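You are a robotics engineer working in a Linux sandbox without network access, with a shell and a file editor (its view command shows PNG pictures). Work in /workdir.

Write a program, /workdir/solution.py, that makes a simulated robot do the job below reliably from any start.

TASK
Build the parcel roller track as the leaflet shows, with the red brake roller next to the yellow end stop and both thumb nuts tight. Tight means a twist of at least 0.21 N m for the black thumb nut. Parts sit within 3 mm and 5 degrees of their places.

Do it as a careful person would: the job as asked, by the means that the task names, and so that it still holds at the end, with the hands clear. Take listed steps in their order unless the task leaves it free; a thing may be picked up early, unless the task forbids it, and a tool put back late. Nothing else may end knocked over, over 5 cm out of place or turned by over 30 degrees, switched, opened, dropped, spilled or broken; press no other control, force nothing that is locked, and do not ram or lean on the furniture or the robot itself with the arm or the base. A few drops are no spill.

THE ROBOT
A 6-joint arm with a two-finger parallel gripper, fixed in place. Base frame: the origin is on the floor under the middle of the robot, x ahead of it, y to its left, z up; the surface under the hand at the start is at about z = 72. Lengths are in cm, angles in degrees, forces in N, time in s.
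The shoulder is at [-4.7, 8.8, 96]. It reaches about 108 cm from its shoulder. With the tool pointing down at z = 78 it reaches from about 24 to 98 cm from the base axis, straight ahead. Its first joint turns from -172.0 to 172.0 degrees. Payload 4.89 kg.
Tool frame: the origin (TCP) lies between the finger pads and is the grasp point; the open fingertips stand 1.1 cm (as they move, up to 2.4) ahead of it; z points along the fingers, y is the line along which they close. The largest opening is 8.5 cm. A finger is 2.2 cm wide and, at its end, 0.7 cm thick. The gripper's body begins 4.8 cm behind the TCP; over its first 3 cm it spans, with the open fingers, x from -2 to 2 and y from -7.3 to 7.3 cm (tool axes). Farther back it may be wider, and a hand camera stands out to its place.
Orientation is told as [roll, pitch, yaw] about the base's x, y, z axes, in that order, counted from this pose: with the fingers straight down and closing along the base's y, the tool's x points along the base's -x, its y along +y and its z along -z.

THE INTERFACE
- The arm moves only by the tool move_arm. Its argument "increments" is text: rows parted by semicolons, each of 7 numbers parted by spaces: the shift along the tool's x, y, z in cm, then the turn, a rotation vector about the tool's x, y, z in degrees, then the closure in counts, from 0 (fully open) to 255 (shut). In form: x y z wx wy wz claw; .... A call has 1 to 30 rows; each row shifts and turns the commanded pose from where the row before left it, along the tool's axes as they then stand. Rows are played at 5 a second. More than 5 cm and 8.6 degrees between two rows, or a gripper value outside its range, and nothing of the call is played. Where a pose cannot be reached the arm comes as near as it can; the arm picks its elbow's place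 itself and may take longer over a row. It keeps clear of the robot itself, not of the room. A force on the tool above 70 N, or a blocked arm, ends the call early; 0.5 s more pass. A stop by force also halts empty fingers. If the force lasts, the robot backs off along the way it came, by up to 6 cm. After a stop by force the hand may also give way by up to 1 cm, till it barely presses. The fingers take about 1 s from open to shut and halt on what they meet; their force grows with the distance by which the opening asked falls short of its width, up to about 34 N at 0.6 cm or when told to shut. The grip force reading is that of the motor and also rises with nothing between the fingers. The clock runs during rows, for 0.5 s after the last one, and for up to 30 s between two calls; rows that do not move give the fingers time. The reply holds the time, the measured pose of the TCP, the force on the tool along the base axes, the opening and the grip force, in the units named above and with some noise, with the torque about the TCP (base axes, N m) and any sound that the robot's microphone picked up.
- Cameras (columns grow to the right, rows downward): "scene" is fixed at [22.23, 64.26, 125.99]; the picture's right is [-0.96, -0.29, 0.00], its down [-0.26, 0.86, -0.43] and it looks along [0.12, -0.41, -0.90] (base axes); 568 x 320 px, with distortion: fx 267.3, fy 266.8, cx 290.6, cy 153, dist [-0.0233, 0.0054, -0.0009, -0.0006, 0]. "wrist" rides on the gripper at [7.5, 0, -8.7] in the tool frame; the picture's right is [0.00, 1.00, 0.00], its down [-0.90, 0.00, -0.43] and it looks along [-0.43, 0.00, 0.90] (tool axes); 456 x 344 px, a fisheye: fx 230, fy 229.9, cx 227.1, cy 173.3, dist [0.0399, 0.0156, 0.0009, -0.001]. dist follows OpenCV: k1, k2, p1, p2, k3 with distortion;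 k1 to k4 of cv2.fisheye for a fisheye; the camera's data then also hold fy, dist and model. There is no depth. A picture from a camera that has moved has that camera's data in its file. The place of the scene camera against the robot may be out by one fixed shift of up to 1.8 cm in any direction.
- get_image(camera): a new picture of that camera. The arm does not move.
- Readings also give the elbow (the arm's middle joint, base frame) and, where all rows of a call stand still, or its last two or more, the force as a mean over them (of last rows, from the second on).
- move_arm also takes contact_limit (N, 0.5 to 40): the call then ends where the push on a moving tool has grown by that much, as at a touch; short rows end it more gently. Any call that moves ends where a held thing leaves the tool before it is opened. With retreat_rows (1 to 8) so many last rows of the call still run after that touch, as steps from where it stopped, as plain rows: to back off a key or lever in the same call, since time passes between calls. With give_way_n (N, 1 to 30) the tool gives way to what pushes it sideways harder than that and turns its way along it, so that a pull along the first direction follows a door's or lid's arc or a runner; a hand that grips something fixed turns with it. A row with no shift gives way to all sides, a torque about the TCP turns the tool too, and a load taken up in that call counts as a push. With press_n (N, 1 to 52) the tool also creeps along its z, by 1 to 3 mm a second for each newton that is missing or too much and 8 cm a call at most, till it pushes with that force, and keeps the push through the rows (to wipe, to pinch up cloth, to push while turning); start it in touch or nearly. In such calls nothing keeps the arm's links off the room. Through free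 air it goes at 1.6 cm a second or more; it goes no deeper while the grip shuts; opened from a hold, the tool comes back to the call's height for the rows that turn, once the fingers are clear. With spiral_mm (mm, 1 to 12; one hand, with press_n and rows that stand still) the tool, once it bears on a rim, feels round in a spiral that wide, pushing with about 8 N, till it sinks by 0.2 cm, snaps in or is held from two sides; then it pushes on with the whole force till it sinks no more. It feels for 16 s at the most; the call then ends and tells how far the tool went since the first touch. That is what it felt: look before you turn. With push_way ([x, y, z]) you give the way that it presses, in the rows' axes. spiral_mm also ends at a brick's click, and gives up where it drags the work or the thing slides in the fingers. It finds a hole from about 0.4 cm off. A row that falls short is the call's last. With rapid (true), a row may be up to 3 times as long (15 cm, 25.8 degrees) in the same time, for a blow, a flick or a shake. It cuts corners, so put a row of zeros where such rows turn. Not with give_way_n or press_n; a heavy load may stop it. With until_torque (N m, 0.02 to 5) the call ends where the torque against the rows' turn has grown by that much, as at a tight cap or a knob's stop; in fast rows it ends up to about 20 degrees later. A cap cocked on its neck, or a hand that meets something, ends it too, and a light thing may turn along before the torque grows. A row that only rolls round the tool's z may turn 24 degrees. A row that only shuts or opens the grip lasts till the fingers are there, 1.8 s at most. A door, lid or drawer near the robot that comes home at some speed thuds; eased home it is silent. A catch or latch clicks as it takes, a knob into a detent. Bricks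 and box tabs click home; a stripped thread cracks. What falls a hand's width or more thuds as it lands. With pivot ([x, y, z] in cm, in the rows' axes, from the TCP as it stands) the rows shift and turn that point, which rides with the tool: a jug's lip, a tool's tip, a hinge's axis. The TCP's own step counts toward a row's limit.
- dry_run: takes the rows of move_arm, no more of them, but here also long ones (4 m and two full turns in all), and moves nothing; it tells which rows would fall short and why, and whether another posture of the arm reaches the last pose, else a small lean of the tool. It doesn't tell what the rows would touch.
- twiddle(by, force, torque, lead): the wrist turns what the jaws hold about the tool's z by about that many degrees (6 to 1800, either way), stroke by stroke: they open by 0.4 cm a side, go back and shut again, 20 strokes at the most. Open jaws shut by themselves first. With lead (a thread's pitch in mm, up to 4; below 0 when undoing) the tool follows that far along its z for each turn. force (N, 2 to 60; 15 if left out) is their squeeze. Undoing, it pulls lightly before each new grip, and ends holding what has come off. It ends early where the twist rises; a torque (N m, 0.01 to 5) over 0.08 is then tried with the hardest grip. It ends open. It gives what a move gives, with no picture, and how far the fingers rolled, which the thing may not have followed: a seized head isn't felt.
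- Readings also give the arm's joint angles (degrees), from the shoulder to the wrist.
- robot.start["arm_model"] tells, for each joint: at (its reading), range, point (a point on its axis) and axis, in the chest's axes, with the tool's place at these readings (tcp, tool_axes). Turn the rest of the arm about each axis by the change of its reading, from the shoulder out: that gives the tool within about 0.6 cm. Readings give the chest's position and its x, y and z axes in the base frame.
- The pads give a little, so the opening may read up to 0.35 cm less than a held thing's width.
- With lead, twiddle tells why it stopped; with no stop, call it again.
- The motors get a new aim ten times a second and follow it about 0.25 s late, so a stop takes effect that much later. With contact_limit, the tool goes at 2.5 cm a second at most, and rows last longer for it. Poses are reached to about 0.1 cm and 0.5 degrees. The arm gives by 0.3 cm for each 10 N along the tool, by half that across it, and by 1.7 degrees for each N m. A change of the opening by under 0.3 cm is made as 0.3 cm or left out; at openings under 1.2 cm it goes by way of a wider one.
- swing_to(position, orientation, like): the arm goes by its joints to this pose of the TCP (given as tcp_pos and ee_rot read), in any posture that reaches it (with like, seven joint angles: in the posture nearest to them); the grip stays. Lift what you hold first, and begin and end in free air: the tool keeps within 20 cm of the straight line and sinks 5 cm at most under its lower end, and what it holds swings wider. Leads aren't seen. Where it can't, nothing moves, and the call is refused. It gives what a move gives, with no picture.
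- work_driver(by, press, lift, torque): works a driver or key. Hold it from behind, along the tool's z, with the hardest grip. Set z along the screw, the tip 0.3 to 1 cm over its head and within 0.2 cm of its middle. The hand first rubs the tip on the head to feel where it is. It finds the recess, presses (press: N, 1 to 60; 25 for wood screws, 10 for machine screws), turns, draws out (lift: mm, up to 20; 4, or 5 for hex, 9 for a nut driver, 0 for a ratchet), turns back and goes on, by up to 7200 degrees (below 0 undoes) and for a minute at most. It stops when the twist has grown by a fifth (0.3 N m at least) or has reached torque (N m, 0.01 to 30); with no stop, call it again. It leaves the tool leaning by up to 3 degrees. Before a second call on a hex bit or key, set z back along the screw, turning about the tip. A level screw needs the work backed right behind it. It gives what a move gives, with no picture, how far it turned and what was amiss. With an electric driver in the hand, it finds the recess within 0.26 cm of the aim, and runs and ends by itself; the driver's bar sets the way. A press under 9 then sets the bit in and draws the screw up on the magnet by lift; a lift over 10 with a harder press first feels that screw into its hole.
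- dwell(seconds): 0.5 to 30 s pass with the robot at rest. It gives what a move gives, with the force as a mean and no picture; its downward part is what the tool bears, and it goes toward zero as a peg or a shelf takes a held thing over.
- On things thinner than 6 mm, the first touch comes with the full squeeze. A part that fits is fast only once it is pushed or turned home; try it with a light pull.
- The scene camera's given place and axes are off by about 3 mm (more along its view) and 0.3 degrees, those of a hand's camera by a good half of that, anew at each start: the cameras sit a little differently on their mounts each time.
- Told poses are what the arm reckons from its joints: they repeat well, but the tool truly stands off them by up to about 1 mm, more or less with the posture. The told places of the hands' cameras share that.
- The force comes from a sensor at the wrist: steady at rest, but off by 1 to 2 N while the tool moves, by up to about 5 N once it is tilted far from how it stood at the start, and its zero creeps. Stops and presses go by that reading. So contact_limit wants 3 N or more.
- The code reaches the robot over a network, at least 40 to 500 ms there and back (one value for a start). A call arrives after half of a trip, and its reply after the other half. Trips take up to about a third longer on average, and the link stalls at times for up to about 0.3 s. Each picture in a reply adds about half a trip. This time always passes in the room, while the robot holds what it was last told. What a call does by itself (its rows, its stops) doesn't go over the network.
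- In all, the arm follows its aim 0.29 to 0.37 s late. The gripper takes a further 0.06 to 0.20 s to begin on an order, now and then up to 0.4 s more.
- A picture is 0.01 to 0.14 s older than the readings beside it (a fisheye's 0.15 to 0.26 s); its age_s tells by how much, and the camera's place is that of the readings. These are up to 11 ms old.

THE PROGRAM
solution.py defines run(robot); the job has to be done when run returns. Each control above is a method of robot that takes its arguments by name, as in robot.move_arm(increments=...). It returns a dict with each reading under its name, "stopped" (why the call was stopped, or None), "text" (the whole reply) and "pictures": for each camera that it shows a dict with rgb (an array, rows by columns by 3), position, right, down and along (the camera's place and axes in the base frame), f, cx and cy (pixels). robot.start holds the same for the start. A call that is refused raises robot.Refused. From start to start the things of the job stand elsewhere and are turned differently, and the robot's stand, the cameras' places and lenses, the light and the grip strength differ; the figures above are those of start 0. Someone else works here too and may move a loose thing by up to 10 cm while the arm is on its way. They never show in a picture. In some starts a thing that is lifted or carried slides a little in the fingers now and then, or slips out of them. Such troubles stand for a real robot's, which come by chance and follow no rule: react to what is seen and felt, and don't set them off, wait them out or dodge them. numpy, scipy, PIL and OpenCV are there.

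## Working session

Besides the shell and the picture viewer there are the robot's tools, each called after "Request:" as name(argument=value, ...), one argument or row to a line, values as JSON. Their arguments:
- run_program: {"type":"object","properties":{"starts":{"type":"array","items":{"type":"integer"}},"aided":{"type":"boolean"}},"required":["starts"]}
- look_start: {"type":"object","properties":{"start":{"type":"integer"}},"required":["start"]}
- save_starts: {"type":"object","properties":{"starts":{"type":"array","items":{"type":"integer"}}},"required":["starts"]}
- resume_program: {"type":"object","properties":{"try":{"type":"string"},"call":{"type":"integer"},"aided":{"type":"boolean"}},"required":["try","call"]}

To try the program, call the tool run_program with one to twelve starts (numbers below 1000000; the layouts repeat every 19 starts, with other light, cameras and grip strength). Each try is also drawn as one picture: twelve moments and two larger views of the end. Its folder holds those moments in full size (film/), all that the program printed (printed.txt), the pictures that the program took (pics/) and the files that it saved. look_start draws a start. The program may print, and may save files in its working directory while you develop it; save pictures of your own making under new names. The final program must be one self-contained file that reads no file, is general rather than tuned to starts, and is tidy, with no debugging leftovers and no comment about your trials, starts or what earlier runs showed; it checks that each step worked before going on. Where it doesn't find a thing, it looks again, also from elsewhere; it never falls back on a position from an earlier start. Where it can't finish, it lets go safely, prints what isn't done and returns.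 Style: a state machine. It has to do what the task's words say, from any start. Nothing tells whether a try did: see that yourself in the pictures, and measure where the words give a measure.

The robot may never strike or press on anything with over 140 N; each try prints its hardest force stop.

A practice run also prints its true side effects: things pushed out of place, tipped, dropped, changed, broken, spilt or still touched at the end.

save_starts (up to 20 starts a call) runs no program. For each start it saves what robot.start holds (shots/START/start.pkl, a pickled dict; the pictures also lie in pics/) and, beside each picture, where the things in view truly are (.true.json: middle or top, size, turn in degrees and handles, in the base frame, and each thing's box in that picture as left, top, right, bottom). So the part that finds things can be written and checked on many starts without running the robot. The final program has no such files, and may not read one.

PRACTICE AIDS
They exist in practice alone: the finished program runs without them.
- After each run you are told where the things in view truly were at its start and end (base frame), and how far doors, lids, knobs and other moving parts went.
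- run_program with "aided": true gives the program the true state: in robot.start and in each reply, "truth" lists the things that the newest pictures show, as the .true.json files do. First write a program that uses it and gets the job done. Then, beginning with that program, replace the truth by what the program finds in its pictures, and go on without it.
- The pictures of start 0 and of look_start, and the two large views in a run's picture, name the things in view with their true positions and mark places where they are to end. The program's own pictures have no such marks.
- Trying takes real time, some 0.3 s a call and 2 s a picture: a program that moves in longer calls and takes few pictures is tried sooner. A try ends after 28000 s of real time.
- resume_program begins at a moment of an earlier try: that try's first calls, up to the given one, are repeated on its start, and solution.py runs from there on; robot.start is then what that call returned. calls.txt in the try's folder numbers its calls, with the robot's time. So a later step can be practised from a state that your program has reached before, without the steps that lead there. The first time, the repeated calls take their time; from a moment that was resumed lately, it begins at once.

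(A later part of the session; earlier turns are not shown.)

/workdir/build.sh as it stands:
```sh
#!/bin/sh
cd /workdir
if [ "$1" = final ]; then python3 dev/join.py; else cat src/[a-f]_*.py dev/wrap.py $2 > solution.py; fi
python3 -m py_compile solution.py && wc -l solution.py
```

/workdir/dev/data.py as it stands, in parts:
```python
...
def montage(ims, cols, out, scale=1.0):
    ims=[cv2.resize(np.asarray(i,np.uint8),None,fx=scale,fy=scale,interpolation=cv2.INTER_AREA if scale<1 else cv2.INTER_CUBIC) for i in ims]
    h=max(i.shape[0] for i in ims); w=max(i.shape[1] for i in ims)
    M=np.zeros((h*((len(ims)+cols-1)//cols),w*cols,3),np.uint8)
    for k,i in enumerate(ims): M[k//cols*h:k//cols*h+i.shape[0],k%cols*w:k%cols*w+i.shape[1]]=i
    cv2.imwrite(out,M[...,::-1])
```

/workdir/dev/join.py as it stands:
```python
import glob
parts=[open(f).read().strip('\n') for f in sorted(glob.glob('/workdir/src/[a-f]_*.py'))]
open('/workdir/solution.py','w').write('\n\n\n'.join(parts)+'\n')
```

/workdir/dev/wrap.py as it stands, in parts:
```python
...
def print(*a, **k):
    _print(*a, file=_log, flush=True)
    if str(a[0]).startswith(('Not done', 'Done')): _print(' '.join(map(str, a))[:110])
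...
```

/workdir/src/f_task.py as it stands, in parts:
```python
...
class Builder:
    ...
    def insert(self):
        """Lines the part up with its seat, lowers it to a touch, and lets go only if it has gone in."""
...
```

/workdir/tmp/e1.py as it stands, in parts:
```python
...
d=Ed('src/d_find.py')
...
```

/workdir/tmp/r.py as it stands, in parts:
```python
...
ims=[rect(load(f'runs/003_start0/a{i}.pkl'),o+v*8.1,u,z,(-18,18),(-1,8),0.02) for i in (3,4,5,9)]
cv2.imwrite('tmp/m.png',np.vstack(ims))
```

```bash
cd /workdir && for r in runs/03[01]_*; do python3 - $r <<'E'
import sys,re
r=sys.argv[1]
calls=[l.split() for l in open(r+'/calls.txt')]
s='';n=0
for c in calls:
    if c[-1]=='get_image': s+='%d.'%n if n else '.'; n=0
    elif c[-1]=='twiddle': s+='T'
    else: n+=1
print(r[-3:],sum(c[-1]=='get_image' for c in calls),s)
E
done; ls runs/030_start316/pics | head -8
```

```text
316 66 ..1.1.2.2.1.2.2.1.2.3.3.5.2.1.2.3.3.6.2.1.2.3.3.5.2.1.2.3.5.1.2.3.3.4.2.1.2.3.3.6.2.1.2.3.3.9.2.1.2.3.3.4.1.TTT5.1.1.2.3.3.5.1.TTT8.1.1.
317 62 ..1.1.2.2.1.2.2.1.2.3.3.6.2.1.2.3.3.4.2.1.2.3.3.5.2.1.2.3.3.4.2.1.2.3.3.4.2.1.2.5.3.6.2.1.2.3.3.5.1.TTT5.1.1.2.3.3.5.1.TTT5.1.1.
318 62 ..1.1.2.2.1.2.2.1.2.3.3.5.2.1.2.3.3.4.2.1.2.3.3.6.2.1.2.3.3.7.2.1.2.3.3.5.2.1.2.3.3.4.2.1.2.3.3.6.1.TTT5.1.1.2.3.3.4.1.TTT5.1.1.
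319 62 ..1.1.2.2.1.2.2.1.2.3.3.4.2.1.2.3.3.7.2.1.2.3.3.5.2.1.2.3.3.6.2.1.2.3.3.7.2.1.2.3.3.9.2.1.2.3.3.4.1.TTT6.1.1.2.3.3.6.1.TTT5.1.1.
320 66 ..1.1.2.2.1.2.2.1.2.3.3.4.2.1.2.3.3.6.2.1.2.3.3.6.2.1.2.3.3.5.2.1.2.3.3.4.2.1.2.3.4.1.2.3.3.6.2.1.2.3.3.5.1.TTT7.1.1.2.3.3.6.1.TTT6.1.1.
321 64 ..1.1.2.3.2.2.2.1.2.3.3.4.2.1.2.3.3.4.2.1.2.3.3.5.2.1.2.3.3.6.2.1.2.3.3.4.2.1.2.3.3.4.2.4.2.1.2.3.3.5.1.TTT6.1.1.2.3.3.5.1.TTT5.1.1.
322 62 ..1.1.2.2.1.2.2.1.2.3.3.4.2.1.2.3.3.5.2.1.2.3.3.7.2.1.2.3.3.4.2.1.2.3.3.4.2.1.2.3.3.6.2.1.2.3.3.4.1.TTT8.1.1.2.3.3.6.1.TTT7.1.1.
323 62 ..1.1.2.2.1.2.2.1.2.3.3.6.2.1.2.3.3.4.2.1.2.3.3.5.2.1.2.3.3.4.2.1.2.3.3.5.2.1.2.3.3.5.2.1.2.3.3.6.1.TTT5.1.1.2.3.3.5.1.TTT5.1.1.
324 62 ..1.1.2.2.1.2.2.1.2.3.3.6.2.1.2.3.3.4.2.1.2.3.3.6.2.1.2.3.3.4.2.1.2.3.3.4.2.1.2.3.3.4.2.1.2.3.3.4.1.TTT8.1.1.2.3.3.6.1.TTT6.1.1.
325 66 ..1.1.2.2.1.2.2.1.2.3.3.4.2.1.2.3.3.5.2.1.2.3.3.4.2.1.2.3.3.5.2.1.2.3.3.5.2.1.2.3.5.1.2.3.3.4.2.1.2.5.3.7.1.TTT6.1.1.2.3.3.5.1.TTT5.1.1.
326 62 ..1.1.2.2.1.2.2.1.2.3.3.5.2.1.2.3.3.7.2.1.2.3.3.7.2.1.2.3.3.7.2.1.2.3.3.4.2.1.2.3.3.7.2.1.2.3.3.5.1.TTTTT8.1.1.2.3.3.5.1.TTT6.1.1.
327 62 ..1.1.2.2.1.2.2.1.2.3.3.6.2.1.2.3.3.4.2.1.2.3.3.7.2.1.2.3.3.7.2.1.2.3.3.7.2.1.2.3.3.8.2.1.2.3.3.5.1.TTTT5.1.1.2.3.3.6.1.TTTT8.1.1.
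000_scene.json
000_scene.png
000_wrist.json
000_wrist.png
001_scene.json
001_scene.png
002_wrist.json
002_wrist.png
```

Request:
run_program(
  starts=[328,329,330,331,332,333,334],
)

```text
start 328: the program ran to its end; ended at 699 s after 222 calls; force stops 0; side effects: none; picture: runs/032_start328/film.png
truly, at the start (base frame, cm): roller track frame middle [34.5, 59.0, 76.8], turned 3.0 degrees; steel track roller middle [-11.9, 53.1, 74.8], turned 1.0 degrees; steel track roller middle [-0.7, 53.3, 74.8], turned 1.0 degrees; steel track roller middle [4.9, 53.3, 74.8], turned 1.0 degrees; steel track roller middle [10.5, 53.4, 74.8], turned 1.0 degrees; red brake roller middle [-6.3, 53.2, 74.8], turned 1.0 degrees; yellow end stop middle [58.0, 60.2, 73.8], turned 2.0 degrees; black thumb nut middle [65.2, 56.5, 73.2], turned -88.0 degrees; black thumb nut middle [64.9, 64.5, 73.2], turned -88.0 degrees
truly, at the end (base frame, cm): roller track frame middle [34.5, 59.0, 76.8], turned 3.0 degrees; steel track roller middle [21.3, 58.5, 75.8], turned 3.0 degrees; steel track roller middle [26.5, 58.7, 75.8], turned 3.0 degrees; steel track roller middle [31.7, 58.9, 75.8], turned 3.0 degrees; steel track roller middle [36.9, 59.2, 75.8], turned 3.0 degrees; red brake roller middle [42.1, 59.3, 75.8], turned 3.0 degrees; yellow end stop middle [48.4, 59.7, 78.4], turned 3.0 degrees; black thumb nut middle [48.6, 54.6, 80.6], turned -56.0 degrees; black thumb nut middle [48.1, 64.6, 80.6], turned -59.0 degrees; roller track leaflet middle [28.5, 92.5, 85.3], turned -11.0 degrees; roller cradle middle [-0.7, 53.3, 73.8], turned 1.0 degrees; end stop tray middle [61.5, 60.4, 72.4], turned 2.0 degrees
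Done: the track is built and both thumb nuts are tight.

start 329: the program ran to its end; ended at 829 s after 221 calls; force stops 0; side effects: none; picture: runs/032_start329/film.png
truly, at the start (base frame, cm): roller track frame middle [40.0, 66.0, 76.8], turned 0.0 degrees; steel track roller middle [-6.0, 63.0, 74.8], turned 4.0 degrees; steel track roller middle [5.2, 63.7, 74.8], turned 4.0 degrees; steel track roller middle [10.8, 64.1, 74.8], turned 4.0 degrees; steel track roller middle [16.3, 64.4, 74.8], turned 4.0 degrees; red brake roller middle [-0.4, 63.4, 74.8], turned 4.0 degrees; yellow end stop middle [62.7, 63.7, 73.8], turned 2.0 degrees; black thumb nut middle [69.9, 59.9, 73.2], turned -88.0 degrees; black thumb nut middle [69.6, 67.9, 73.2], turned -88.0 degrees; roller cradle middle [5.2, 63.7, 73.8], turned 4.0 degrees
truly, at the end (base frame, cm): roller track frame middle [40.1, 66.0, 76.8], turned 0.0 degrees; steel track roller middle [26.9, 66.1, 75.8], turned 0.0 degrees; steel track roller middle [32.1, 66.2, 75.8], turned 0.0 degrees; steel track roller middle [37.3, 66.0, 75.8], turned 0.0 degrees; steel track roller middle [42.5, 66.0, 75.8], turned 0.0 degrees; red brake roller middle [47.7, 66.1, 75.8], turned 0.0 degrees; yellow end stop middle [54.0, 65.8, 78.4], turned 0.0 degrees; black thumb nut middle [54.0, 70.9, 80.6], turned -61.0 degrees; black thumb nut middle [53.9, 60.9, 80.6], turned -61.0 degrees; roller track leaflet middle [52.1, 92.3, 85.3], turned 6.0 degrees; roller cradle middle [5.2, 63.7, 73.8], turned 4.0 degrees; end stop tray middle [66.2, 63.8, 72.4], turned 2.0 degrees
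Done: the track is built and both thumb nuts are tight.

start 330: the program ran to its end; ended at 692 s after 216 calls; force stops 0; side effects: none; picture: runs/032_start330/film.png
truly, at the start (base frame, cm): roller track frame middle [45.0, 53.2, 76.8], turned -6.0 degrees; steel track roller middle [0.2, 52.7, 74.8], turned -5.0 degrees; steel track roller middle [11.3, 51.7, 74.8], turned -5.0 degrees; steel track roller middle [16.9, 51.3, 74.8], turned -5.0 degrees; steel track roller middle [22.5, 50.8, 74.8], turned -5.0 degrees; red brake roller middle [5.8, 52.2, 74.8], turned -5.0 degrees; yellow end stop middle [68.0, 55.0, 73.8], turned 0.0 degrees; black thumb nut middle [75.0, 51.0, 73.2], turned -90.0 degrees; black thumb nut middle [75.0, 59.0, 73.2], turned -90.0 degrees; end stop tray middle [71.5, 55.0, 72.4], turned 0.0 degrees
truly, at the end (base frame, cm): roller track frame middle [45.0, 53.2, 76.8], turned -6.0 degrees; steel track roller middle [31.9, 54.7, 75.8], turned -6.0 degrees; steel track roller middle [37.1, 54.1, 75.8], turned -6.0 degrees; steel track roller middle [42.3, 53.5, 75.8], turned -6.0 degrees; steel track roller middle [47.5, 53.0, 75.8], turned -6.0 degrees; red brake roller middle [52.6, 52.5, 75.8], turned -6.0 degrees; yellow end stop middle [58.8, 51.8, 78.4], turned -6.0 degrees; black thumb nut middle [58.4, 46.8, 80.6], turned -60.0 degrees; black thumb nut middle [59.4, 56.8, 80.6], turned -67.0 degrees; roller cradle middle [11.3, 51.7, 73.8], turned -5.0 degrees; roller track leaflet middle [56.0, 85.3, 85.3], turned -13.0 degrees; end stop tray middle [71.5, 55.0, 72.4], turned 0.0 degrees
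Done: the track is built and both thumb nuts are tight.

start 331: the program ran to its end; ended at 775 s after 219 calls; force stops 0; side effects: none; picture: runs/032_start331/film.png
truly, at the start (base frame, cm): roller track frame middle [34.2, 67.9, 76.8], turned 3.0 degrees; steel track roller middle [-11.2, 66.0, 74.8], turned 0.0 degrees; steel track roller middle [0.0, 65.9, 74.8], turned 0.0 degrees; steel track roller middle [5.6, 65.9, 74.8], turned 0.0 degrees; steel track roller middle [11.2, 65.8, 74.8], turned 0.0 degrees; red brake roller middle [-5.6, 65.9, 74.8], turned 0.0 degrees; yellow end stop middle [57.1, 69.7, 73.8], turned -2.0 degrees; black thumb nut middle [64.0, 65.5, 73.2], turned -92.0 degrees; black thumb nut middle [64.3, 73.5, 73.2], turned -92.0 degrees; roller cradle middle [0.0, 65.9, 73.8], turned 0.0 degrees
truly, at the end (base frame, cm): roller track frame middle [34.2, 67.9, 76.8], turned 3.0 degrees; steel track roller middle [21.1, 67.1, 75.8], turned 3.0 degrees; steel track roller middle [26.2, 67.5, 75.8], turned 3.0 degrees; steel track roller middle [31.5, 67.7, 75.8], turned 3.0 degrees; steel track roller middle [36.6, 68.1, 75.8], turned 3.0 degrees; red brake roller middle [41.8, 68.3, 75.8], turned 3.0 degrees; yellow end stop middle [48.1, 68.7, 78.4], turned 3.0 degrees; black thumb nut middle [48.4, 63.7, 80.6], turned -62.0 degrees; black thumb nut middle [47.8, 73.6, 80.6], turned -64.0 degrees; roller cradle middle [0.0, 65.9, 73.8], turned 0.0 degrees; roller track leaflet middle [44.0, 101.7, 85.3], turned -20.0 degrees; end stop tray middle [60.6, 69.6, 72.4], turned -2.0 degrees
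Done: the track is built and both thumb nuts are tight.

start 332: the program ran to its end; ended at 849 s after 225 calls; force stops 0; side effects: none; picture: runs/032_start332/film.png
truly, at the start (base frame, cm): roller track frame middle [39.5, 49.8, 76.8], turned -7.0 degrees; steel track roller middle [-6.2, 63.8, 74.8], turned 1.0 degrees; steel track roller middle [5.0, 64.0, 74.8], turned 1.0 degrees; steel track roller middle [10.6, 64.2, 74.8], turned 1.0 degrees; steel track roller middle [16.2, 64.3, 74.8], turned 1.0 degrees; red brake roller middle [-0.6, 63.9, 74.8], turned 1.0 degrees; yellow end stop middle [63.0, 55.0, 73.8], turned 0.0 degrees; black thumb nut middle [70.0, 51.0, 73.2], turned -90.0 degrees; black thumb nut middle [70.0, 59.0, 73.2], turned -90.0 degrees
truly, at the end (base frame, cm): roller track frame middle [39.4, 49.8, 76.8], turned -7.0 degrees; steel track roller middle [31.6, 50.8, 75.8], turned -7.0 degrees; steel track roller middle [36.7, 50.2, 75.8], turned -6.0 degrees; steel track roller middle [41.9, 49.6, 75.8], turned -7.0 degrees; steel track roller middle [26.3, 51.3, 75.8], turned -6.0 degrees; red brake roller middle [47.0, 49.0, 75.8], turned -7.0 degrees; yellow end stop middle [53.3, 48.3, 78.4], turned -7.0 degrees; black thumb nut middle [52.7, 43.2, 80.6], turned -60.0 degrees; black thumb nut middle [53.8, 53.2, 80.6], turned -65.0 degrees; roller cradle middle [5.1, 64.0, 73.8], turned 1.0 degrees; roller track leaflet middle [44.3, 85.8, 85.3], turned 7.0 degrees; end stop tray middle [66.5, 55.0, 72.4], turned 0.0 degrees
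Done: the track is built and both thumb nuts are tight.

start 333: the program ran to its end; ended at 780 s after 231 calls; force stops 0; side effects: none; picture: runs/032_start333/film.png
truly, at the start (base frame, cm): roller track frame middle [38.6, 53.4, 76.8], turned 5.0 degrees; steel track roller middle [-5.9, 52.7, 74.8], turned 0.0 degrees; steel track roller middle [5.3, 52.6, 74.8], turned 0.0 degrees; steel track roller middle [10.9, 52.5, 74.8], turned 0.0 degrees; steel track roller middle [16.5, 52.5, 74.8], turned 0.0 degrees; red brake roller middle [-0.3, 52.6, 74.8], turned 0.0 degrees; yellow end stop middle [62.8, 55.3, 73.8], turned 4.0 degrees; black thumb nut middle [70.0, 51.7, 73.2], turned -86.0 degrees; black thumb nut middle [69.5, 59.7, 73.2], turned -86.0 degrees; end stop tray middle [66.3, 55.5, 72.4], turned 4.0 degrees
truly, at the end (base frame, cm): roller track frame middle [38.6, 53.4, 76.8], turned 5.0 degrees; steel track roller middle [25.4, 52.3, 75.8], turned 5.0 degrees; steel track roller middle [30.6, 52.8, 75.8], turned 5.0 degrees; steel track roller middle [35.8, 53.3, 75.8], turned 5.0 degrees; steel track roller middle [40.9, 53.7, 75.8], turned 5.0 degrees; red brake roller middle [46.1, 54.1, 75.8], turned 5.0 degrees; yellow end stop middle [52.4, 54.5, 78.4], turned 4.0 degrees; black thumb nut middle [52.8, 49.6, 80.6], turned -50.0 degrees; black thumb nut middle [52.0, 59.6, 80.6], turned -52.0 degrees; roller cradle middle [5.2, 52.6, 73.8], turned 0.0 degrees; roller track leaflet middle [41.3, 87.9, 85.3], turned 13.0 degrees; end stop tray middle [66.3, 55.5, 72.4], turned 4.0 degrees
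Done: the track is built and both thumb nuts are tight.

start 334: the program ran to its end; ended at 795 s after 225 calls; force stops 0; side effects: none; picture: runs/032_start334/film.png
truly, at the start (base frame, cm): roller track frame middle [38.0, 56.0, 76.8], turned 0.0 degrees; steel track roller middle [-6.4, 62.8, 74.8], turned -6.0 degrees; steel track roller middle [4.7, 61.7, 74.8], turned -6.0 degrees; steel track roller middle [10.3, 61.1, 74.8], turned -6.0 degrees; steel track roller middle [15.9, 60.6, 74.8], turned -6.0 degrees; red brake roller middle [-0.8, 62.2, 74.8], turned -6.0 degrees; yellow end stop middle [60.7, 59.9, 73.8], turned -2.0 degrees; black thumb nut middle [67.6, 55.6, 73.2], turned -92.0 degrees; black thumb nut middle [67.9, 63.6, 73.2], turned -92.0 degrees; roller cradle middle [4.7, 61.7, 73.8], turned -6.0 degrees
truly, at the end (base frame, cm): roller track frame middle [38.0, 56.0, 76.8], turned 0.0 degrees; steel track roller middle [24.8, 56.1, 75.8], turned 1.0 degrees; steel track roller middle [30.0, 56.0, 75.8], turned 0.0 degrees; steel track roller middle [35.2, 56.1, 75.8], turned 0.0 degrees; steel track roller middle [40.4, 56.1, 75.8], turned 0.0 degrees; red brake roller middle [45.6, 56.2, 75.8], turned 0.0 degrees; yellow end stop middle [51.9, 56.1, 78.4], turned 0.0 degrees; black thumb nut middle [51.9, 51.1, 80.6], turned -57.0 degrees; black thumb nut middle [51.9, 61.1, 80.6], turned -60.0 degrees; roller cradle middle [4.7, 61.7, 73.8], turned -6.0 degrees; roller track leaflet middle [51.0, 85.1, 85.3], turned 6.0 degrees; end stop tray middle [64.2, 59.8, 72.4], turned -2.0 degrees
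Done: the track is built and both thumb nuts are tight.
```

```bash
cd /workdir && cat > tmp/meas.py <<'E'
import numpy as np
D={316:(39.7,68.0,6,"26.5 66.6 31.7 67.1 36.9 67.7 42.1 68.3 47.2 68.8 53.5 69.4 53.0 74.4 54.0 64.5"),
317:(72.7,31.7,-52,"64.7 42.3 67.7 38.1 71.0 34.0 74.2 29.9 77.3 25.7 81.2 20.8 77.2 17.7 85.1 23.8"),
318:(38.7,61.8,4,"25.5 60.8 30.7 61.3 35.9 61.7 41.1 62.0 46.3 62.4 52.5 62.9 52.9 57.9 52.2 67.8"),
319:(35.7,54.3,1,"22.5 54.1 27.7 54.2 32.9 54.3 38.1 54.4 43.3 54.4 49.6 54.5 49.5 59.5 49.7 49.5"),
320:(43.6,67.8,-1,"30.4 68.0 35.6 68.0 40.8 67.7 46.0 67.8 51.2 67.7 57.4 67.4 57.6 72.5 57.4 62.5"),
321:(34.6,51.9,5,"21.4 50.7 26.6 51.4 31.8 51.8 37.0 52.2 42.1 52.6 48.5 53.1 48.8 48.1 48.0 58.1"),
322:(38.9,55.6,-8,"25.8 57.4 31.0 56.9 36.1 56.0 41.2 55.3 46.4 54.6 52.6 53.6 51.9 48.7 53.3 58.6"),
323:(43.8,52.8,-2,"30.6 53.4 35.8 53.1 41.0 53.0 46.2 52.8 51.4 52.5 57.7 52.3 57.9 57.2 57.5 47.3"),
324:(60.1,25.6,-52,"52.1 36.0 55.3 32.0 58.5 27.8 61.7 23.7 64.8 19.6 68.7 14.6 64.7 11.5 72.6 17.6"),
325:(45.8,68.4,1,"32.6 68.4 37.8 68.3 43.0 68.5 48.2 68.5 53.4 68.6 59.7 68.7 59.6 73.6 59.8 63.6"),
326:(39.9,69.1,-4,"26.7 69.9 31.9 69.6 37.1 69.3 42.3 69.1 47.5 68.7 53.8 68.2 54.0 73.2 53.4 63.3"),
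327:(65.0,29.4,-47.5,"56.0 39.1 59.6 35.3 63.1 31.4 66.6 27.6 70.1 23.8 74.4 19.2 70.7 15.8 78.0 22.5"),
328:(34.5,59.0,3,"21.3 58.5 26.5 58.7 31.7 58.9 36.9 59.2 42.1 59.3 48.4 59.7 48.6 54.6 48.1 64.6"),
329:(40.1,66.0,0,"26.9 66.1 32.1 66.2 37.3 66.0 42.5 66.0 47.7 66.1 54.0 65.8 54.0 70.9 53.9 60.9"),
330:(45.0,53.2,-6,"31.9 54.7 37.1 54.1 42.3 53.5 47.5 53.0 52.6 52.5 58.8 51.8 58.4 46.8 59.4 56.8"),
331:(34.2,67.9,3,"21.1 67.1 26.2 67.5 31.5 67.7 36.6 68.1 41.8 68.3 48.1 68.7 48.4 63.7 47.8 73.6"),
332:(39.4,49.8,-7,"26.3 51.3 31.6 50.8 36.7 50.2 41.9 49.6 47.0 49.0 53.3 48.3 52.7 43.2 53.8 53.2"),
333:(38.6,53.4,5,"25.4 52.3 30.6 52.8 35.8 53.3 40.9 53.7 46.1 54.1 52.4 54.5 52.8 49.6 52.0 59.6"),
334:(38.0,56.0,0,"24.8 56.1 30.0 56.0 35.2 56.1 40.4 56.1 45.6 56.2 51.9 56.1 51.9 51.1 51.9 61.1")}
for k,(x,y,a,s) in D.items():
    P=np.array(s.split(),float).reshape(-1,2); z=(P[:,0]-x+1j*(P[:,1]-y))
    n=z[6:]; yaw=np.angle((n[0]-n[1])*1j); yaw=(yaw-np.radians(a)+np.pi/2)%np.pi-np.pi/2+np.radians(a)
    ys=np.clip(np.angle(n.mean()),np.radians(a-.5),np.radians(a+.5))
    l=z*np.exp(-1j*ys); want=np.array([-13.2,-8,-2.8,2.4,7.6,13.9,13.9+5j*np.sign(l[6].imag),13.9+5j*np.sign(l[7].imag)])
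    print(k,np.round(10*abs(l-want),1))
E
python3 tmp/meas.py; for r in runs/032_*; do python3 - $r <<'E'
import sys,re
r=sys.argv[1]
calls=[l.split() for l in open(r+'/calls.txt')]
s='';n=0
for c in calls:
    if c[-1]=='get_image': s+='%d.'%n if n else '.'; n=0
    elif c[-1]=='twiddle': s+='T'
    else: n+=1
print(r[-3:],sum(c[-1]=='get_image' for c in calls),s)
E
done; ls runs/030_start316/pics/*.png | wc -l
python3 - <<'E'
import sys; sys.path.insert(0,'dev'); from data import *
ims=[]
for r,idx in (('030_start316',range(28,34)),('030_start320',range(40,46)),('030_start321',range(44,50)),('031_start325',range(40,46))):
    fs=[f for f in sorted(glob.glob('runs/%s/pics/*.png'%r)) if not os.path.basename(f).startswith('000')]
    for i in idx:
        im=cv2.imread(fs[i])[...,::-1].copy(); cv2.putText(im,r[-3:]+' '+os.path.basename(fs[i])[:3],(5,22),0,0.8,(255,255,0),2); ims.append(im)
montage(ims,6,'tmp/m.png',0.7)
E
```

```text
316 [0.8 0.8 0.2 0.5 0.6 0.6 0.3 0.5]
317 [1.6 1.3 0.8 1.1 0.5 1.  0.7 0.7]
318 [0.4 1.1 1.1 0.2 0.3 0.8 0.5 0.4]
319 [0.1 0.2 0.4 0.7 0.1 0.  0.3 0.3]
320 [0.8 0.3 1.6 0.5 0.6 1.4 0.  0.1]
321 [0.8 2.  1.4 0.9 0.8 0.5 0.8 0.2]
322 [0.7 1.7 0.3 0.9 0.7 0.7 0.6 0.7]
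323 [0.8 0.2 0.9 0.9 0.1 0.5 0.5 0.5]
324 [0.9 1.2 1.1 1.3 0.5 0.9 0.7 0.8]
325 [1.9 0.2 1.4 0.7 0.9 1.  0.3 0.3]
326 [0.3 0.2 0.3 1.5 0.7 0.5 0.9 0.8]
327 [1.2 0.1 0.7 0.3 0.3 0.8 0.5 0.6]
328 [0.8 0.5 0.2 1.  0.3 0.9 0.1 0.7]
329 [0.  1.4 0.2 0.2 1.5 1.  0.4 0.6]
330 [1.8 1.2 0.9 1.2 0.7 0.3 0.8 0.7]
331 [1.2 0.3 1.1 0.7 0.1 0.5 0.7 0.4]
332 [0.2 1.7 1.1 1.4 0.9 1.3 0.8 0.3]
333 [0.7 1.  1.4 1.3 0.8 1.1 0.8 0.2]
334 [1.9 0.6 1.2 0.8 1.5 0.  0.4 0.4]
328 62 ..1.1.2.2.1.2.2.1.2.3.3.4.2.1.2.3.3.5.2.1.2.3.3.5.2.1.2.3.3.5.2.1.2.3.3.6.2.1.2.3.3.5.2.1.2.3.3.6.1.TTT6.1.1.2.3.3.6.1.TTT5.1.1.
329 62 ..1.1.2.2.1.2.2.1.2.3.3.5.2.1.2.3.3.7.2.1.2.3.3.4.2.1.2.3.3.4.2.1.2.3.3.5.2.1.2.3.3.6.2.1.2.3.3.6.1.TTT5.1.1.2.3.3.5.1.TTT5.1.1.
330 62 ..1.1.2.2.1.2.2.1.2.3.3.4.2.1.2.3.3.4.2.1.2.3.3.6.2.1.2.3.3.4.2.1.2.3.3.4.2.1.2.3.3.5.2.1.2.3.3.4.1.TTT6.1.1.2.3.3.4.1.TTT6.1.1.
331 62 ..1.1.2.2.1.2.2.1.2.3.3.4.2.1.2.3.3.4.2.1.2.3.3.6.2.1.2.3.3.4.2.1.2.3.3.5.2.1.2.3.3.6.2.1.2.3.3.5.1.TTTT6.1.1.2.3.3.4.1.TTT5.1.1.
332 62 ..1.1.2.2.1.2.2.1.2.3.3.5.2.1.2.3.3.6.2.1.2.3.3.5.2.1.2.5.3.5.2.1.2.3.3.4.2.1.2.3.3.6.2.1.2.3.3.6.1.TTTT5.1.1.2.3.3.5.1.TTT6.1.1.
333 65 ..1.1.2.2.1.2.2.1.2.3.3.4.2.1.2.3.3.5.2.1.2.3.3.6.2.1.2.3.3.4.2.1.2.3.3.4.2.1.2.5.3.7.2.1.2.2.1.2.3.3.6.1.TTT6.1.1.2.3.3.5.1.TTT5.1.1.
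334 62 ..1.1.2.2.1.2.2.1.2.3.3.6.2.1.2.3.3.7.2.1.2.3.3.4.2.1.2.3.3.5.2.1.2.3.3.7.2.1.2.3.3.4.2.1.2.3.3.5.1.TTT5.1.1.2.3.3.5.1.TTT8.1.1.
68
```

View /workdir/tmp/m.png

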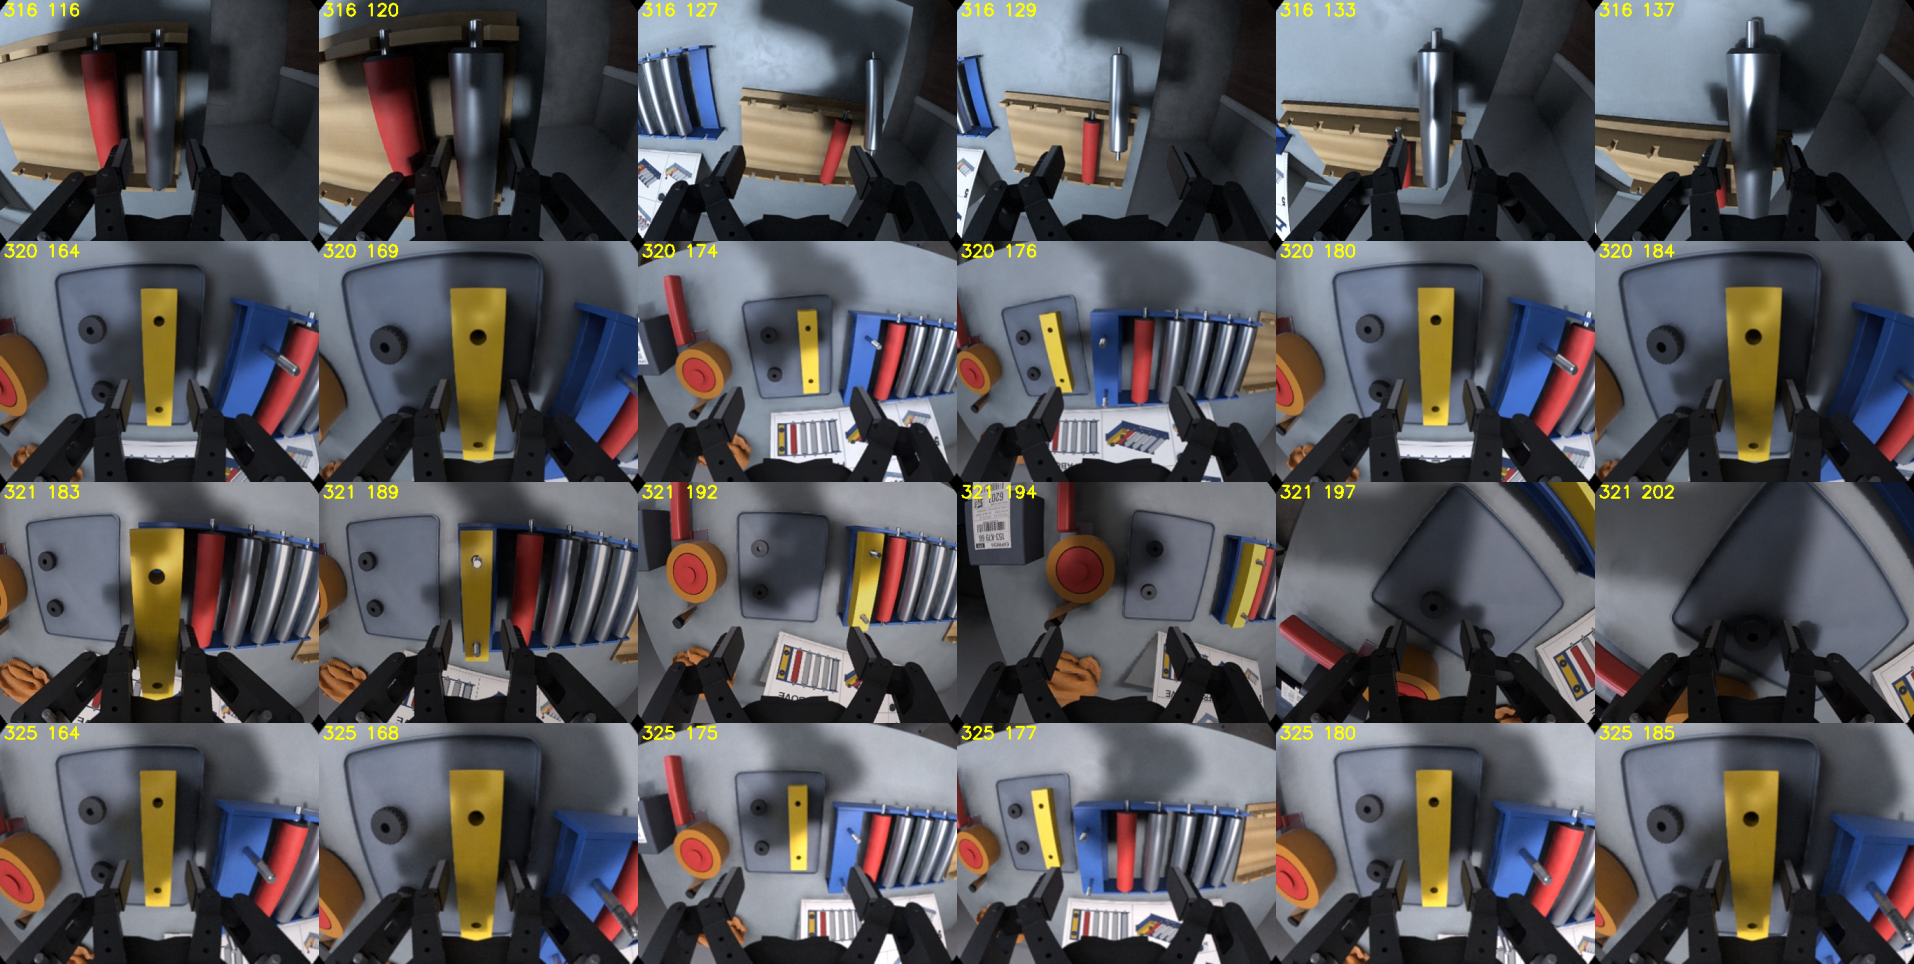

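```bash
cd /workdir && for r in 030_start320 031_start325 030_start321 032_start333; do echo $r; awk '$NF=="get_image"{n++} n>=41 && n<=47{printf "%s:%s%s ", $1,$2,($NF=="get_image"?"P":"")}' runs/$r/calls.txt; echo; done; awk '$NF=="get_image"{n++} n>=46 && n<=54{printf "%s:%s%s ", $1,$2,($NF=="get_image"?"P":"")}' runs/032_start333/calls.txt
python3 - <<'E'
import sys; sys.path.insert(0,'dev'); from data import *
ims=[]
for r,idx in (('030_start321',range(40,46)),('032_start333',range(46,52))):
    fs=[f for f in sorted(glob.glob('runs/%s/pics/*.png'%r)) if not os.path.basename(f).startswith('000')]
    for i in idx:
        im=cv2.imread(fs[i])[...,::-1].copy(); cv2.putText(im,r[-3:]+' '+os.path.basename(fs[i])[:3],(5,22),0,0.8,(255,255,0),2); ims.append(im)
montage(ims,6,'tmp/m.png',0.7)
E
```

```text
030_start320
135:241.6P 136:243.7 137:246.3 138:247.2 139:247.3P 140:248.8 141:250.7 142:252.3 143:253.9 144:254.0P 145:256.1 146:256.2P 147:262.2 148:266.2 149:266.2P 150:268.3 151:271.0 152:271.9 153:271.9P 154:273.5 155:275.2 156:278.1 157:278.1P 158:280.7 159:284.0 160:287.1 161:292.6 162:293.9 163:295.8 
031_start325
133:276.8P 134:279.2 135:282.2 136:283.4 137:283.7P 138:285.6 139:287.6 140:289.3 141:290.6 142:292.5 143:292.8P 144:295.3 145:295.6P 146:301.6 147:305.8 148:306.1P 149:308.5 150:311.5 151:312.6 152:312.9P 153:314.7 154:316.6 155:319.6 156:319.9P 157:323.1 158:328.4 159:329.8 160:331.9 
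030_start321
135:243.0P 136:245.1 137:247.8 138:248.6 139:248.7P 140:250.2 141:251.9 142:254.8 143:254.9P 144:257.5 145:260.7 146:263.8 147:267.8 148:267.9P 149:270.4 150:272.1 151:272.1P 152:274.7 153:279.8 154:281.1 155:282.9 156:283.0P 157:285.0 158:287.1 159:287.1P 160:289.2 
032_start333
133:269.9P 134:271.9 135:273.2 136:277.7 137:280.6 138:281.7 139:282.0P 140:283.9 141:285.8 142:288.9 143:289.2P 144:292.1 145:293.6 146:297.1 147:300.4 148:307.6 149:308.9 150:311.1 151:311.3P 152:313.6 153:315.9 154:316.1P 155:318.6 156:318.9P 157:322.3 158:326.6 159:326.9P 160:328.6 161:331.5 
156:318.9P 157:322.3 158:326.6 159:326.9P 160:328.6 161:331.5 162:331.8P 163:334.2 164:334.5P 165:340.5 166:344.8 167:345.1P 168:347.5 169:350.4 170:351.5 171:351.8P 172:353.7 173:355.6 174:359.1 175:359.4P 176:361.1 177:362.6 178:364.1 179:366.7 180:368.2 181:370.4 182:370.6P 183:372.5 184:372.8P 185:374.5 186:376.0 187:378.9 188:446.1 189:509.4 190:547.7 191:548.8 192:550.9 193:555.8 
```

View /workdir/tmp/m.png

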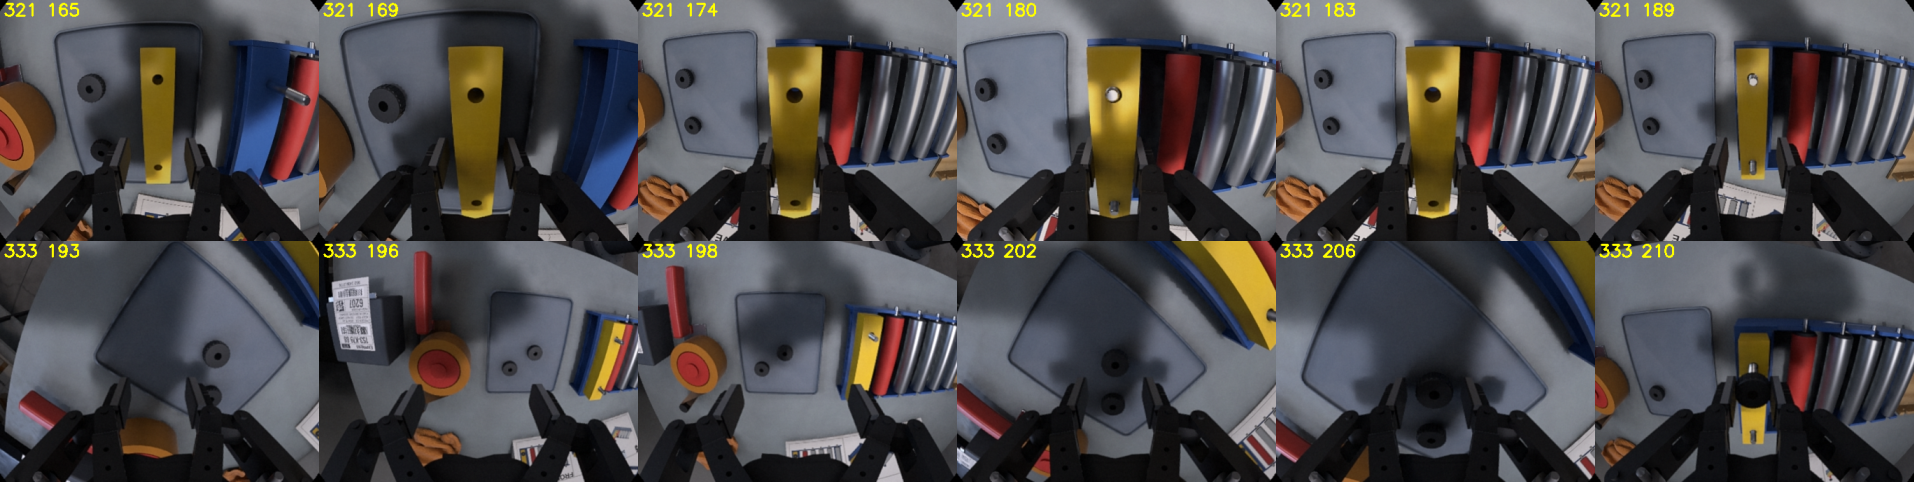

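```bash
cd /workdir && cmp solution.py final_v23.py && grep twiddle runs/031_start326/calls.txt; cat > solution.py <<'E'
def run(robot):
    s = robot.start
    print(s.get("stopped"), "| width", s["width"], "| z", s["tcp_pos"][2])
    print(s["text"][-500:])
E
```

```text
186 384.1 s twiddle
187 447.4 s twiddle
188 507.9 s twiddle
189 585.2 s twiddle
190 623.1 s twiddle
221 735.9 s twiddle
222 798.9 s twiddle
223 862.7 s twiddle
```

Request:
resume_program(
  try="030_start320",
  call=141,
)

```text
start 320: the program ran to its end; ended at 251 s after 0 calls; force stops 0; side effects: none; picture: runs/033_start320/film.png
truly, at the start (base frame, cm): roller track frame middle [43.6, 67.8, 76.8], turned -1.0 degrees; steel track roller middle [-1.3, 67.5, 74.8], turned 1.0 degrees; steel track roller middle [9.9, 67.7, 74.8], turned 1.0 degrees; steel track roller middle [15.5, 67.7, 74.8], turned 1.0 degrees; steel track roller middle [21.1, 67.8, 74.8], turned 1.0 degrees; red brake roller middle [4.3, 67.6, 74.8], turned 1.0 degrees; yellow end stop middle [66.5, 66.5, 73.8], turned 3.0 degrees; black thumb nut middle [73.7, 63.0, 73.2], turned -87.0 degrees; black thumb nut middle [73.2, 70.9, 73.2], turned -87.0 degrees; roller cradle middle [9.9, 67.7, 73.8], turned 1.0 degrees
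truly, at the end (base frame, cm): roller track frame middle [43.6, 67.8, 76.8], turned -1.0 degrees; steel track roller middle [30.4, 68.0, 75.8], turned -1.0 degrees; steel track roller middle [35.6, 67.9, 75.8], turned -1.0 degrees; steel track roller middle [40.8, 67.7, 75.8], turned -1.0 degrees; steel track roller middle [46.0, 67.8, 75.8], turned -1.0 degrees; red brake roller middle [51.2, 67.7, 75.8], turned -1.0 degrees; yellow end stop middle [66.6, 66.5, 73.8], turned 3.0 degrees; black thumb nut middle [73.7, 63.0, 73.2], turned -87.0 degrees; black thumb nut middle [73.2, 70.9, 73.2], turned -87.0 degrees; end stop tray middle [70.0, 66.7, 72.4], turned 3.0 degrees; red tape gun middle [88.6, 65.3, 74.9], turned 92.0 degrees; roller track leaflet middle [53.7, 90.3, 85.3], turned 3.0 degrees; new brown carton back bottom flap middle [65.5, 72.1, 51.2], turned to 0.0 degrees (shut 90.0, open 0.0); new brown carton front bottom flap middle [48.5, 72.1, 50.2], turned to 0.0 degrees (shut 90.0, open 0.0); new brown carton left bottom flap middle [45.0, 72.5, 50.9], turned to 0.0 degrees (shut 90.0, open 0.0); label feeder middle [101.5, 62.1, 75.7], turned 0.0 degrees
truly, parts that move: new brown carton left bottom flap turns from 90 (shut) to 0 (open) degrees: 0 at the start, 0 to 0 on the way, 0 at the end; new brown carton front bottom flap turns from 90 (shut) to 0 (open) degrees: 0 at the start, 0 to 0 on the way, 0 at the end; new brown carton back bottom flap turns from 90 (shut) to 0 (open) degrees: 0 at the start, 0 to 0 on the way, 0 at the end
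stopped in row 3: the held thing left the tool; the commanded pose is now the measured one | width 0.0 | z 77.87
t: 250.7
tcp_pos: [66.41, 66.47, 77.87]
ee_rot: [-1.3, -0.4, 93.5]
contact_force: [-0.2, -0.3, -0.2]
ft_torque: [0.07, -0.03, -0.02]
width: 0.0
gripper_force: 8.6
joint angles: [39.3, 70.4, 0.0, 31.9, 103.6, 90.5, -54.2]
elbow: [36.51, 25.9, 110.2]
joints allow a turn about the tool's z of: [230.0, -120.0]
chest position: [0.03, 0.0, 96.02]
chest axes: [[1.0, 0.0, 0.0], [0.0, 1.0, 0.0], [0.0, 0.0, 1.0]]
stopped in row 3: the held thing left the tool; the commanded pose is now the measured one
```

Request:
resume_program(
  try="031_start325",
  call=140,
)

```text
start 325: the program ran to its end; ended at 289 s after 0 calls; force stops 0; side effects: none; picture: runs/034_start325/film.png
truly, at the start (base frame, cm): roller track frame middle [45.8, 68.4, 76.8], turned 1.0 degrees; steel track roller middle [0.5, 64.2, 74.8], turned 11.0 degrees; steel track roller middle [11.5, 66.2, 74.8], turned 11.0 degrees; steel track roller middle [17.0, 67.2, 74.8], turned 11.0 degrees; steel track roller middle [22.5, 68.3, 74.8], turned 11.0 degrees; red brake roller middle [6.0, 65.2, 74.8], turned 11.0 degrees; yellow end stop middle [68.0, 65.0, 73.8], turned 0.0 degrees; black thumb nut middle [75.0, 61.0, 73.2], turned -90.0 degrees; black thumb nut middle [75.0, 69.0, 73.2], turned -90.0 degrees
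truly, at the end (base frame, cm): roller track frame middle [45.8, 68.4, 76.8], turned 1.0 degrees; steel track roller middle [32.6, 68.4, 75.8], turned 1.0 degrees; steel track roller middle [37.8, 68.3, 75.8], turned 1.0 degrees; steel track roller middle [43.0, 68.5, 75.8], turned 1.0 degrees; steel track roller middle [48.2, 68.5, 75.8], turned 1.0 degrees; red brake roller middle [53.4, 68.6, 75.8], turned 1.0 degrees; yellow end stop middle [68.0, 65.0, 73.8], turned 2.0 degrees; black thumb nut middle [75.0, 61.0, 73.2], turned -90.0 degrees; black thumb nut middle [75.0, 69.0, 73.2], turned -90.0 degrees; end stop tray middle [71.5, 65.0, 72.4], turned 0.0 degrees; red tape gun middle [88.6, 65.4, 74.9], turned 92.0 degrees; roller track leaflet middle [46.2, 93.8, 85.3], turned -2.0 degrees; new waybill label middle [101.5, 59.5, 79.5], turned 0.0 degrees; label feeder middle [101.5, 62.1, 75.7], turned 0.0 degrees; orange t-shirt middle [93.6, 99.5, 74.8], its own corners (two of the hem, then the upper outer ends) [[91.8, 93.2, 72.2], [100.5, 96.0, 72.2], [103.2, 99.1, 72.1], [85.4, 95.1, 72.1]], the middle of its top edge [95.7, 109.5, 72.2], 21% lying open
stopped in row 5: the held thing left the tool; the commanded pose is now the measured one | width 0.0 | z 85.73
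t: 289.3
tcp_pos: [66.11, 65.76, 85.73]
ee_rot: [-0.2, 0.1, 90.3]
contact_force: [0.0, -0.2, -0.6]
ft_torque: [0.05, -0.01, 0.0]
width: 0.0
gripper_force: 23.2
joint angles: [39.0, 66.5, 0.0, 27.9, 94.5, 90.3, -51.3]
elbow: [35.9, 25.11, 112.91]
joints allow a turn about the tool's z of: [220.0, -120.0]
chest position: [-0.02, -0.01, 96.0]
chest axes: [[1.0, 0.0, 0.0], [0.0, 1.0, 0.0], [0.0, 0.0, 1.0]]
stopped in row 5: the held thing left the tool; the commanded pose is now the measured one
```

Request:
resume_program(
  try="031_start326",
  call=190,
)

```text
start 326: the program ran to its end; ended at 623 s after 0 calls; force stops 0; side effects: none; picture: runs/035_start326/film.png
truly, at the start (base frame, cm): roller track frame middle [39.8, 69.1, 76.8], turned -4.0 degrees; steel track roller middle [-5.2, 67.6, 74.8], turned -10.0 degrees; steel track roller middle [5.9, 65.8, 74.8], turned -10.0 degrees; steel track roller middle [11.4, 64.8, 74.8], turned -10.0 degrees; steel track roller middle [16.9, 63.9, 74.8], turned -10.0 degrees; red brake roller middle [0.3, 66.7, 74.8], turned -10.0 degrees; yellow end stop middle [63.0, 63.3, 73.8], turned 1.0 degrees; black thumb nut middle [70.0, 59.4, 73.2], turned -89.0 degrees; black thumb nut middle [69.9, 67.4, 73.2], turned -89.0 degrees; roller cradle middle [5.9, 65.8, 73.8], turned -10.0 degrees
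truly, at the end (base frame, cm): roller track frame middle [39.9, 69.1, 76.8], turned -4.0 degrees; steel track roller middle [26.7, 69.9, 75.8], turned -4.0 degrees; steel track roller middle [31.9, 69.6, 75.8], turned -4.0 degrees; steel track roller middle [37.1, 69.3, 75.8], turned -4.0 degrees; steel track roller middle [42.3, 69.1, 75.8], turned -4.0 degrees; red brake roller middle [47.5, 68.7, 75.8], turned -4.0 degrees; yellow end stop middle [53.8, 68.2, 78.4], turned -3.0 degrees; black thumb nut middle [53.4, 63.3, 80.6], turned -67.0 degrees; end stop tray middle [66.5, 63.3, 72.4], turned 1.0 degrees; roller track leaflet middle [49.0, 92.6, 85.3], turned -5.0 degrees; red tape gun middle [83.6, 65.3, 74.9], turned 92.0 degrees; label feeder middle [96.5, 62.1, 75.7], turned 0.0 degrees
the twist at the wrist rose to the torque asked for | width 4.24 | z 82.33
t: 623.1
tcp_pos: [53.49, 63.24, 82.33]
ee_rot: [0.2, 1.3, 35.5]
contact_force: [-0.3, 0.3, 0.5]
mean force: [0.02, 0.04, 0.41]
ft_torque: [-0.07, -0.02, -0.02]
width: 4.24
gripper_force: 0.0
joint angles: [43.2, 50.5, 0.0, 64.1, 113.3, 89.7, 7.8]
elbow: [29.42, 23.0, 122.99]
chest position: [0.0, -0.01, 96.0]
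chest axes: [[1.0, 0.0, 0.0], [0.0, 1.0, 0.0], [0.0, 0.0, 1.0]]
fingers rolled: 207.0
strokes: 5
stopped: the twist at the wrist rose to the torque asked for
```

```bash
cd /workdir && ./build.sh final && cmp solution.py final_v23.py && cmp solution.py runs/032_start334/solution.py && echo identical && grep -nE '#.*(start [0-9]|trial|run [0-9]|debug|TODO)' solution.py; grep -nE '^(import|from) ' solution.py
```

```text
1660 solution.py
identical
6:import heapq
7:from collections import Counter, namedtuple
8:from enum import Enum
9:from itertools import product
11:import cv2
12:import numpy as np
13:from scipy.spatial.transform import Rotation
```

Request:
run_program(
  starts=[335],
)

```text
start 335: the program ran to its end; ended at 746 s after 216 calls; force stops 0; side effects: none; picture: runs/036_start335/film.png
truly, at the start (base frame, cm): roller track frame middle [39.7, 67.9, 76.8], turned 6.0 degrees; steel track roller middle [-6.3, 76.7, 74.8], turned -2.0 degrees; steel track roller middle [4.9, 76.4, 74.8], turned -2.0 degrees; steel track roller middle [10.5, 76.3, 74.8], turned -2.0 degrees; steel track roller middle [16.1, 76.1, 74.8], turned -2.0 degrees; red brake roller middle [-0.7, 76.6, 74.8], turned -2.0 degrees; yellow end stop middle [63.0, 65.0, 73.8], turned 0.0 degrees; black thumb nut middle [70.0, 61.0, 73.2], turned -90.0 degrees; black thumb nut middle [70.0, 69.0, 73.2], turned -90.0 degrees
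truly, at the end (base frame, cm): roller track frame middle [39.7, 68.0, 76.8], turned 6.0 degrees; steel track roller middle [26.5, 66.5, 75.8], turned 6.0 degrees; steel track roller middle [31.7, 67.1, 75.8], turned 6.0 degrees; steel track roller middle [36.9, 67.6, 75.8], turned 6.0 degrees; steel track roller middle [42.1, 68.3, 75.8], turned 6.0 degrees; red brake roller middle [47.2, 68.8, 75.8], turned 6.0 degrees; yellow end stop middle [53.6, 69.5, 78.4], turned 6.0 degrees; black thumb nut middle [53.0, 74.4, 80.6], turned -54.0 degrees; black thumb nut middle [54.0, 64.5, 80.6], turned -56.0 degrees; roller track leaflet middle [49.9, 94.9, 85.3], turned 8.0 degrees; roller cradle middle [4.9, 76.4, 73.8], turned -2.0 degrees; end stop tray middle [66.5, 65.0, 72.4], turned 0.0 degrees
Done: the track is built and both thumb nuts are tight.
```

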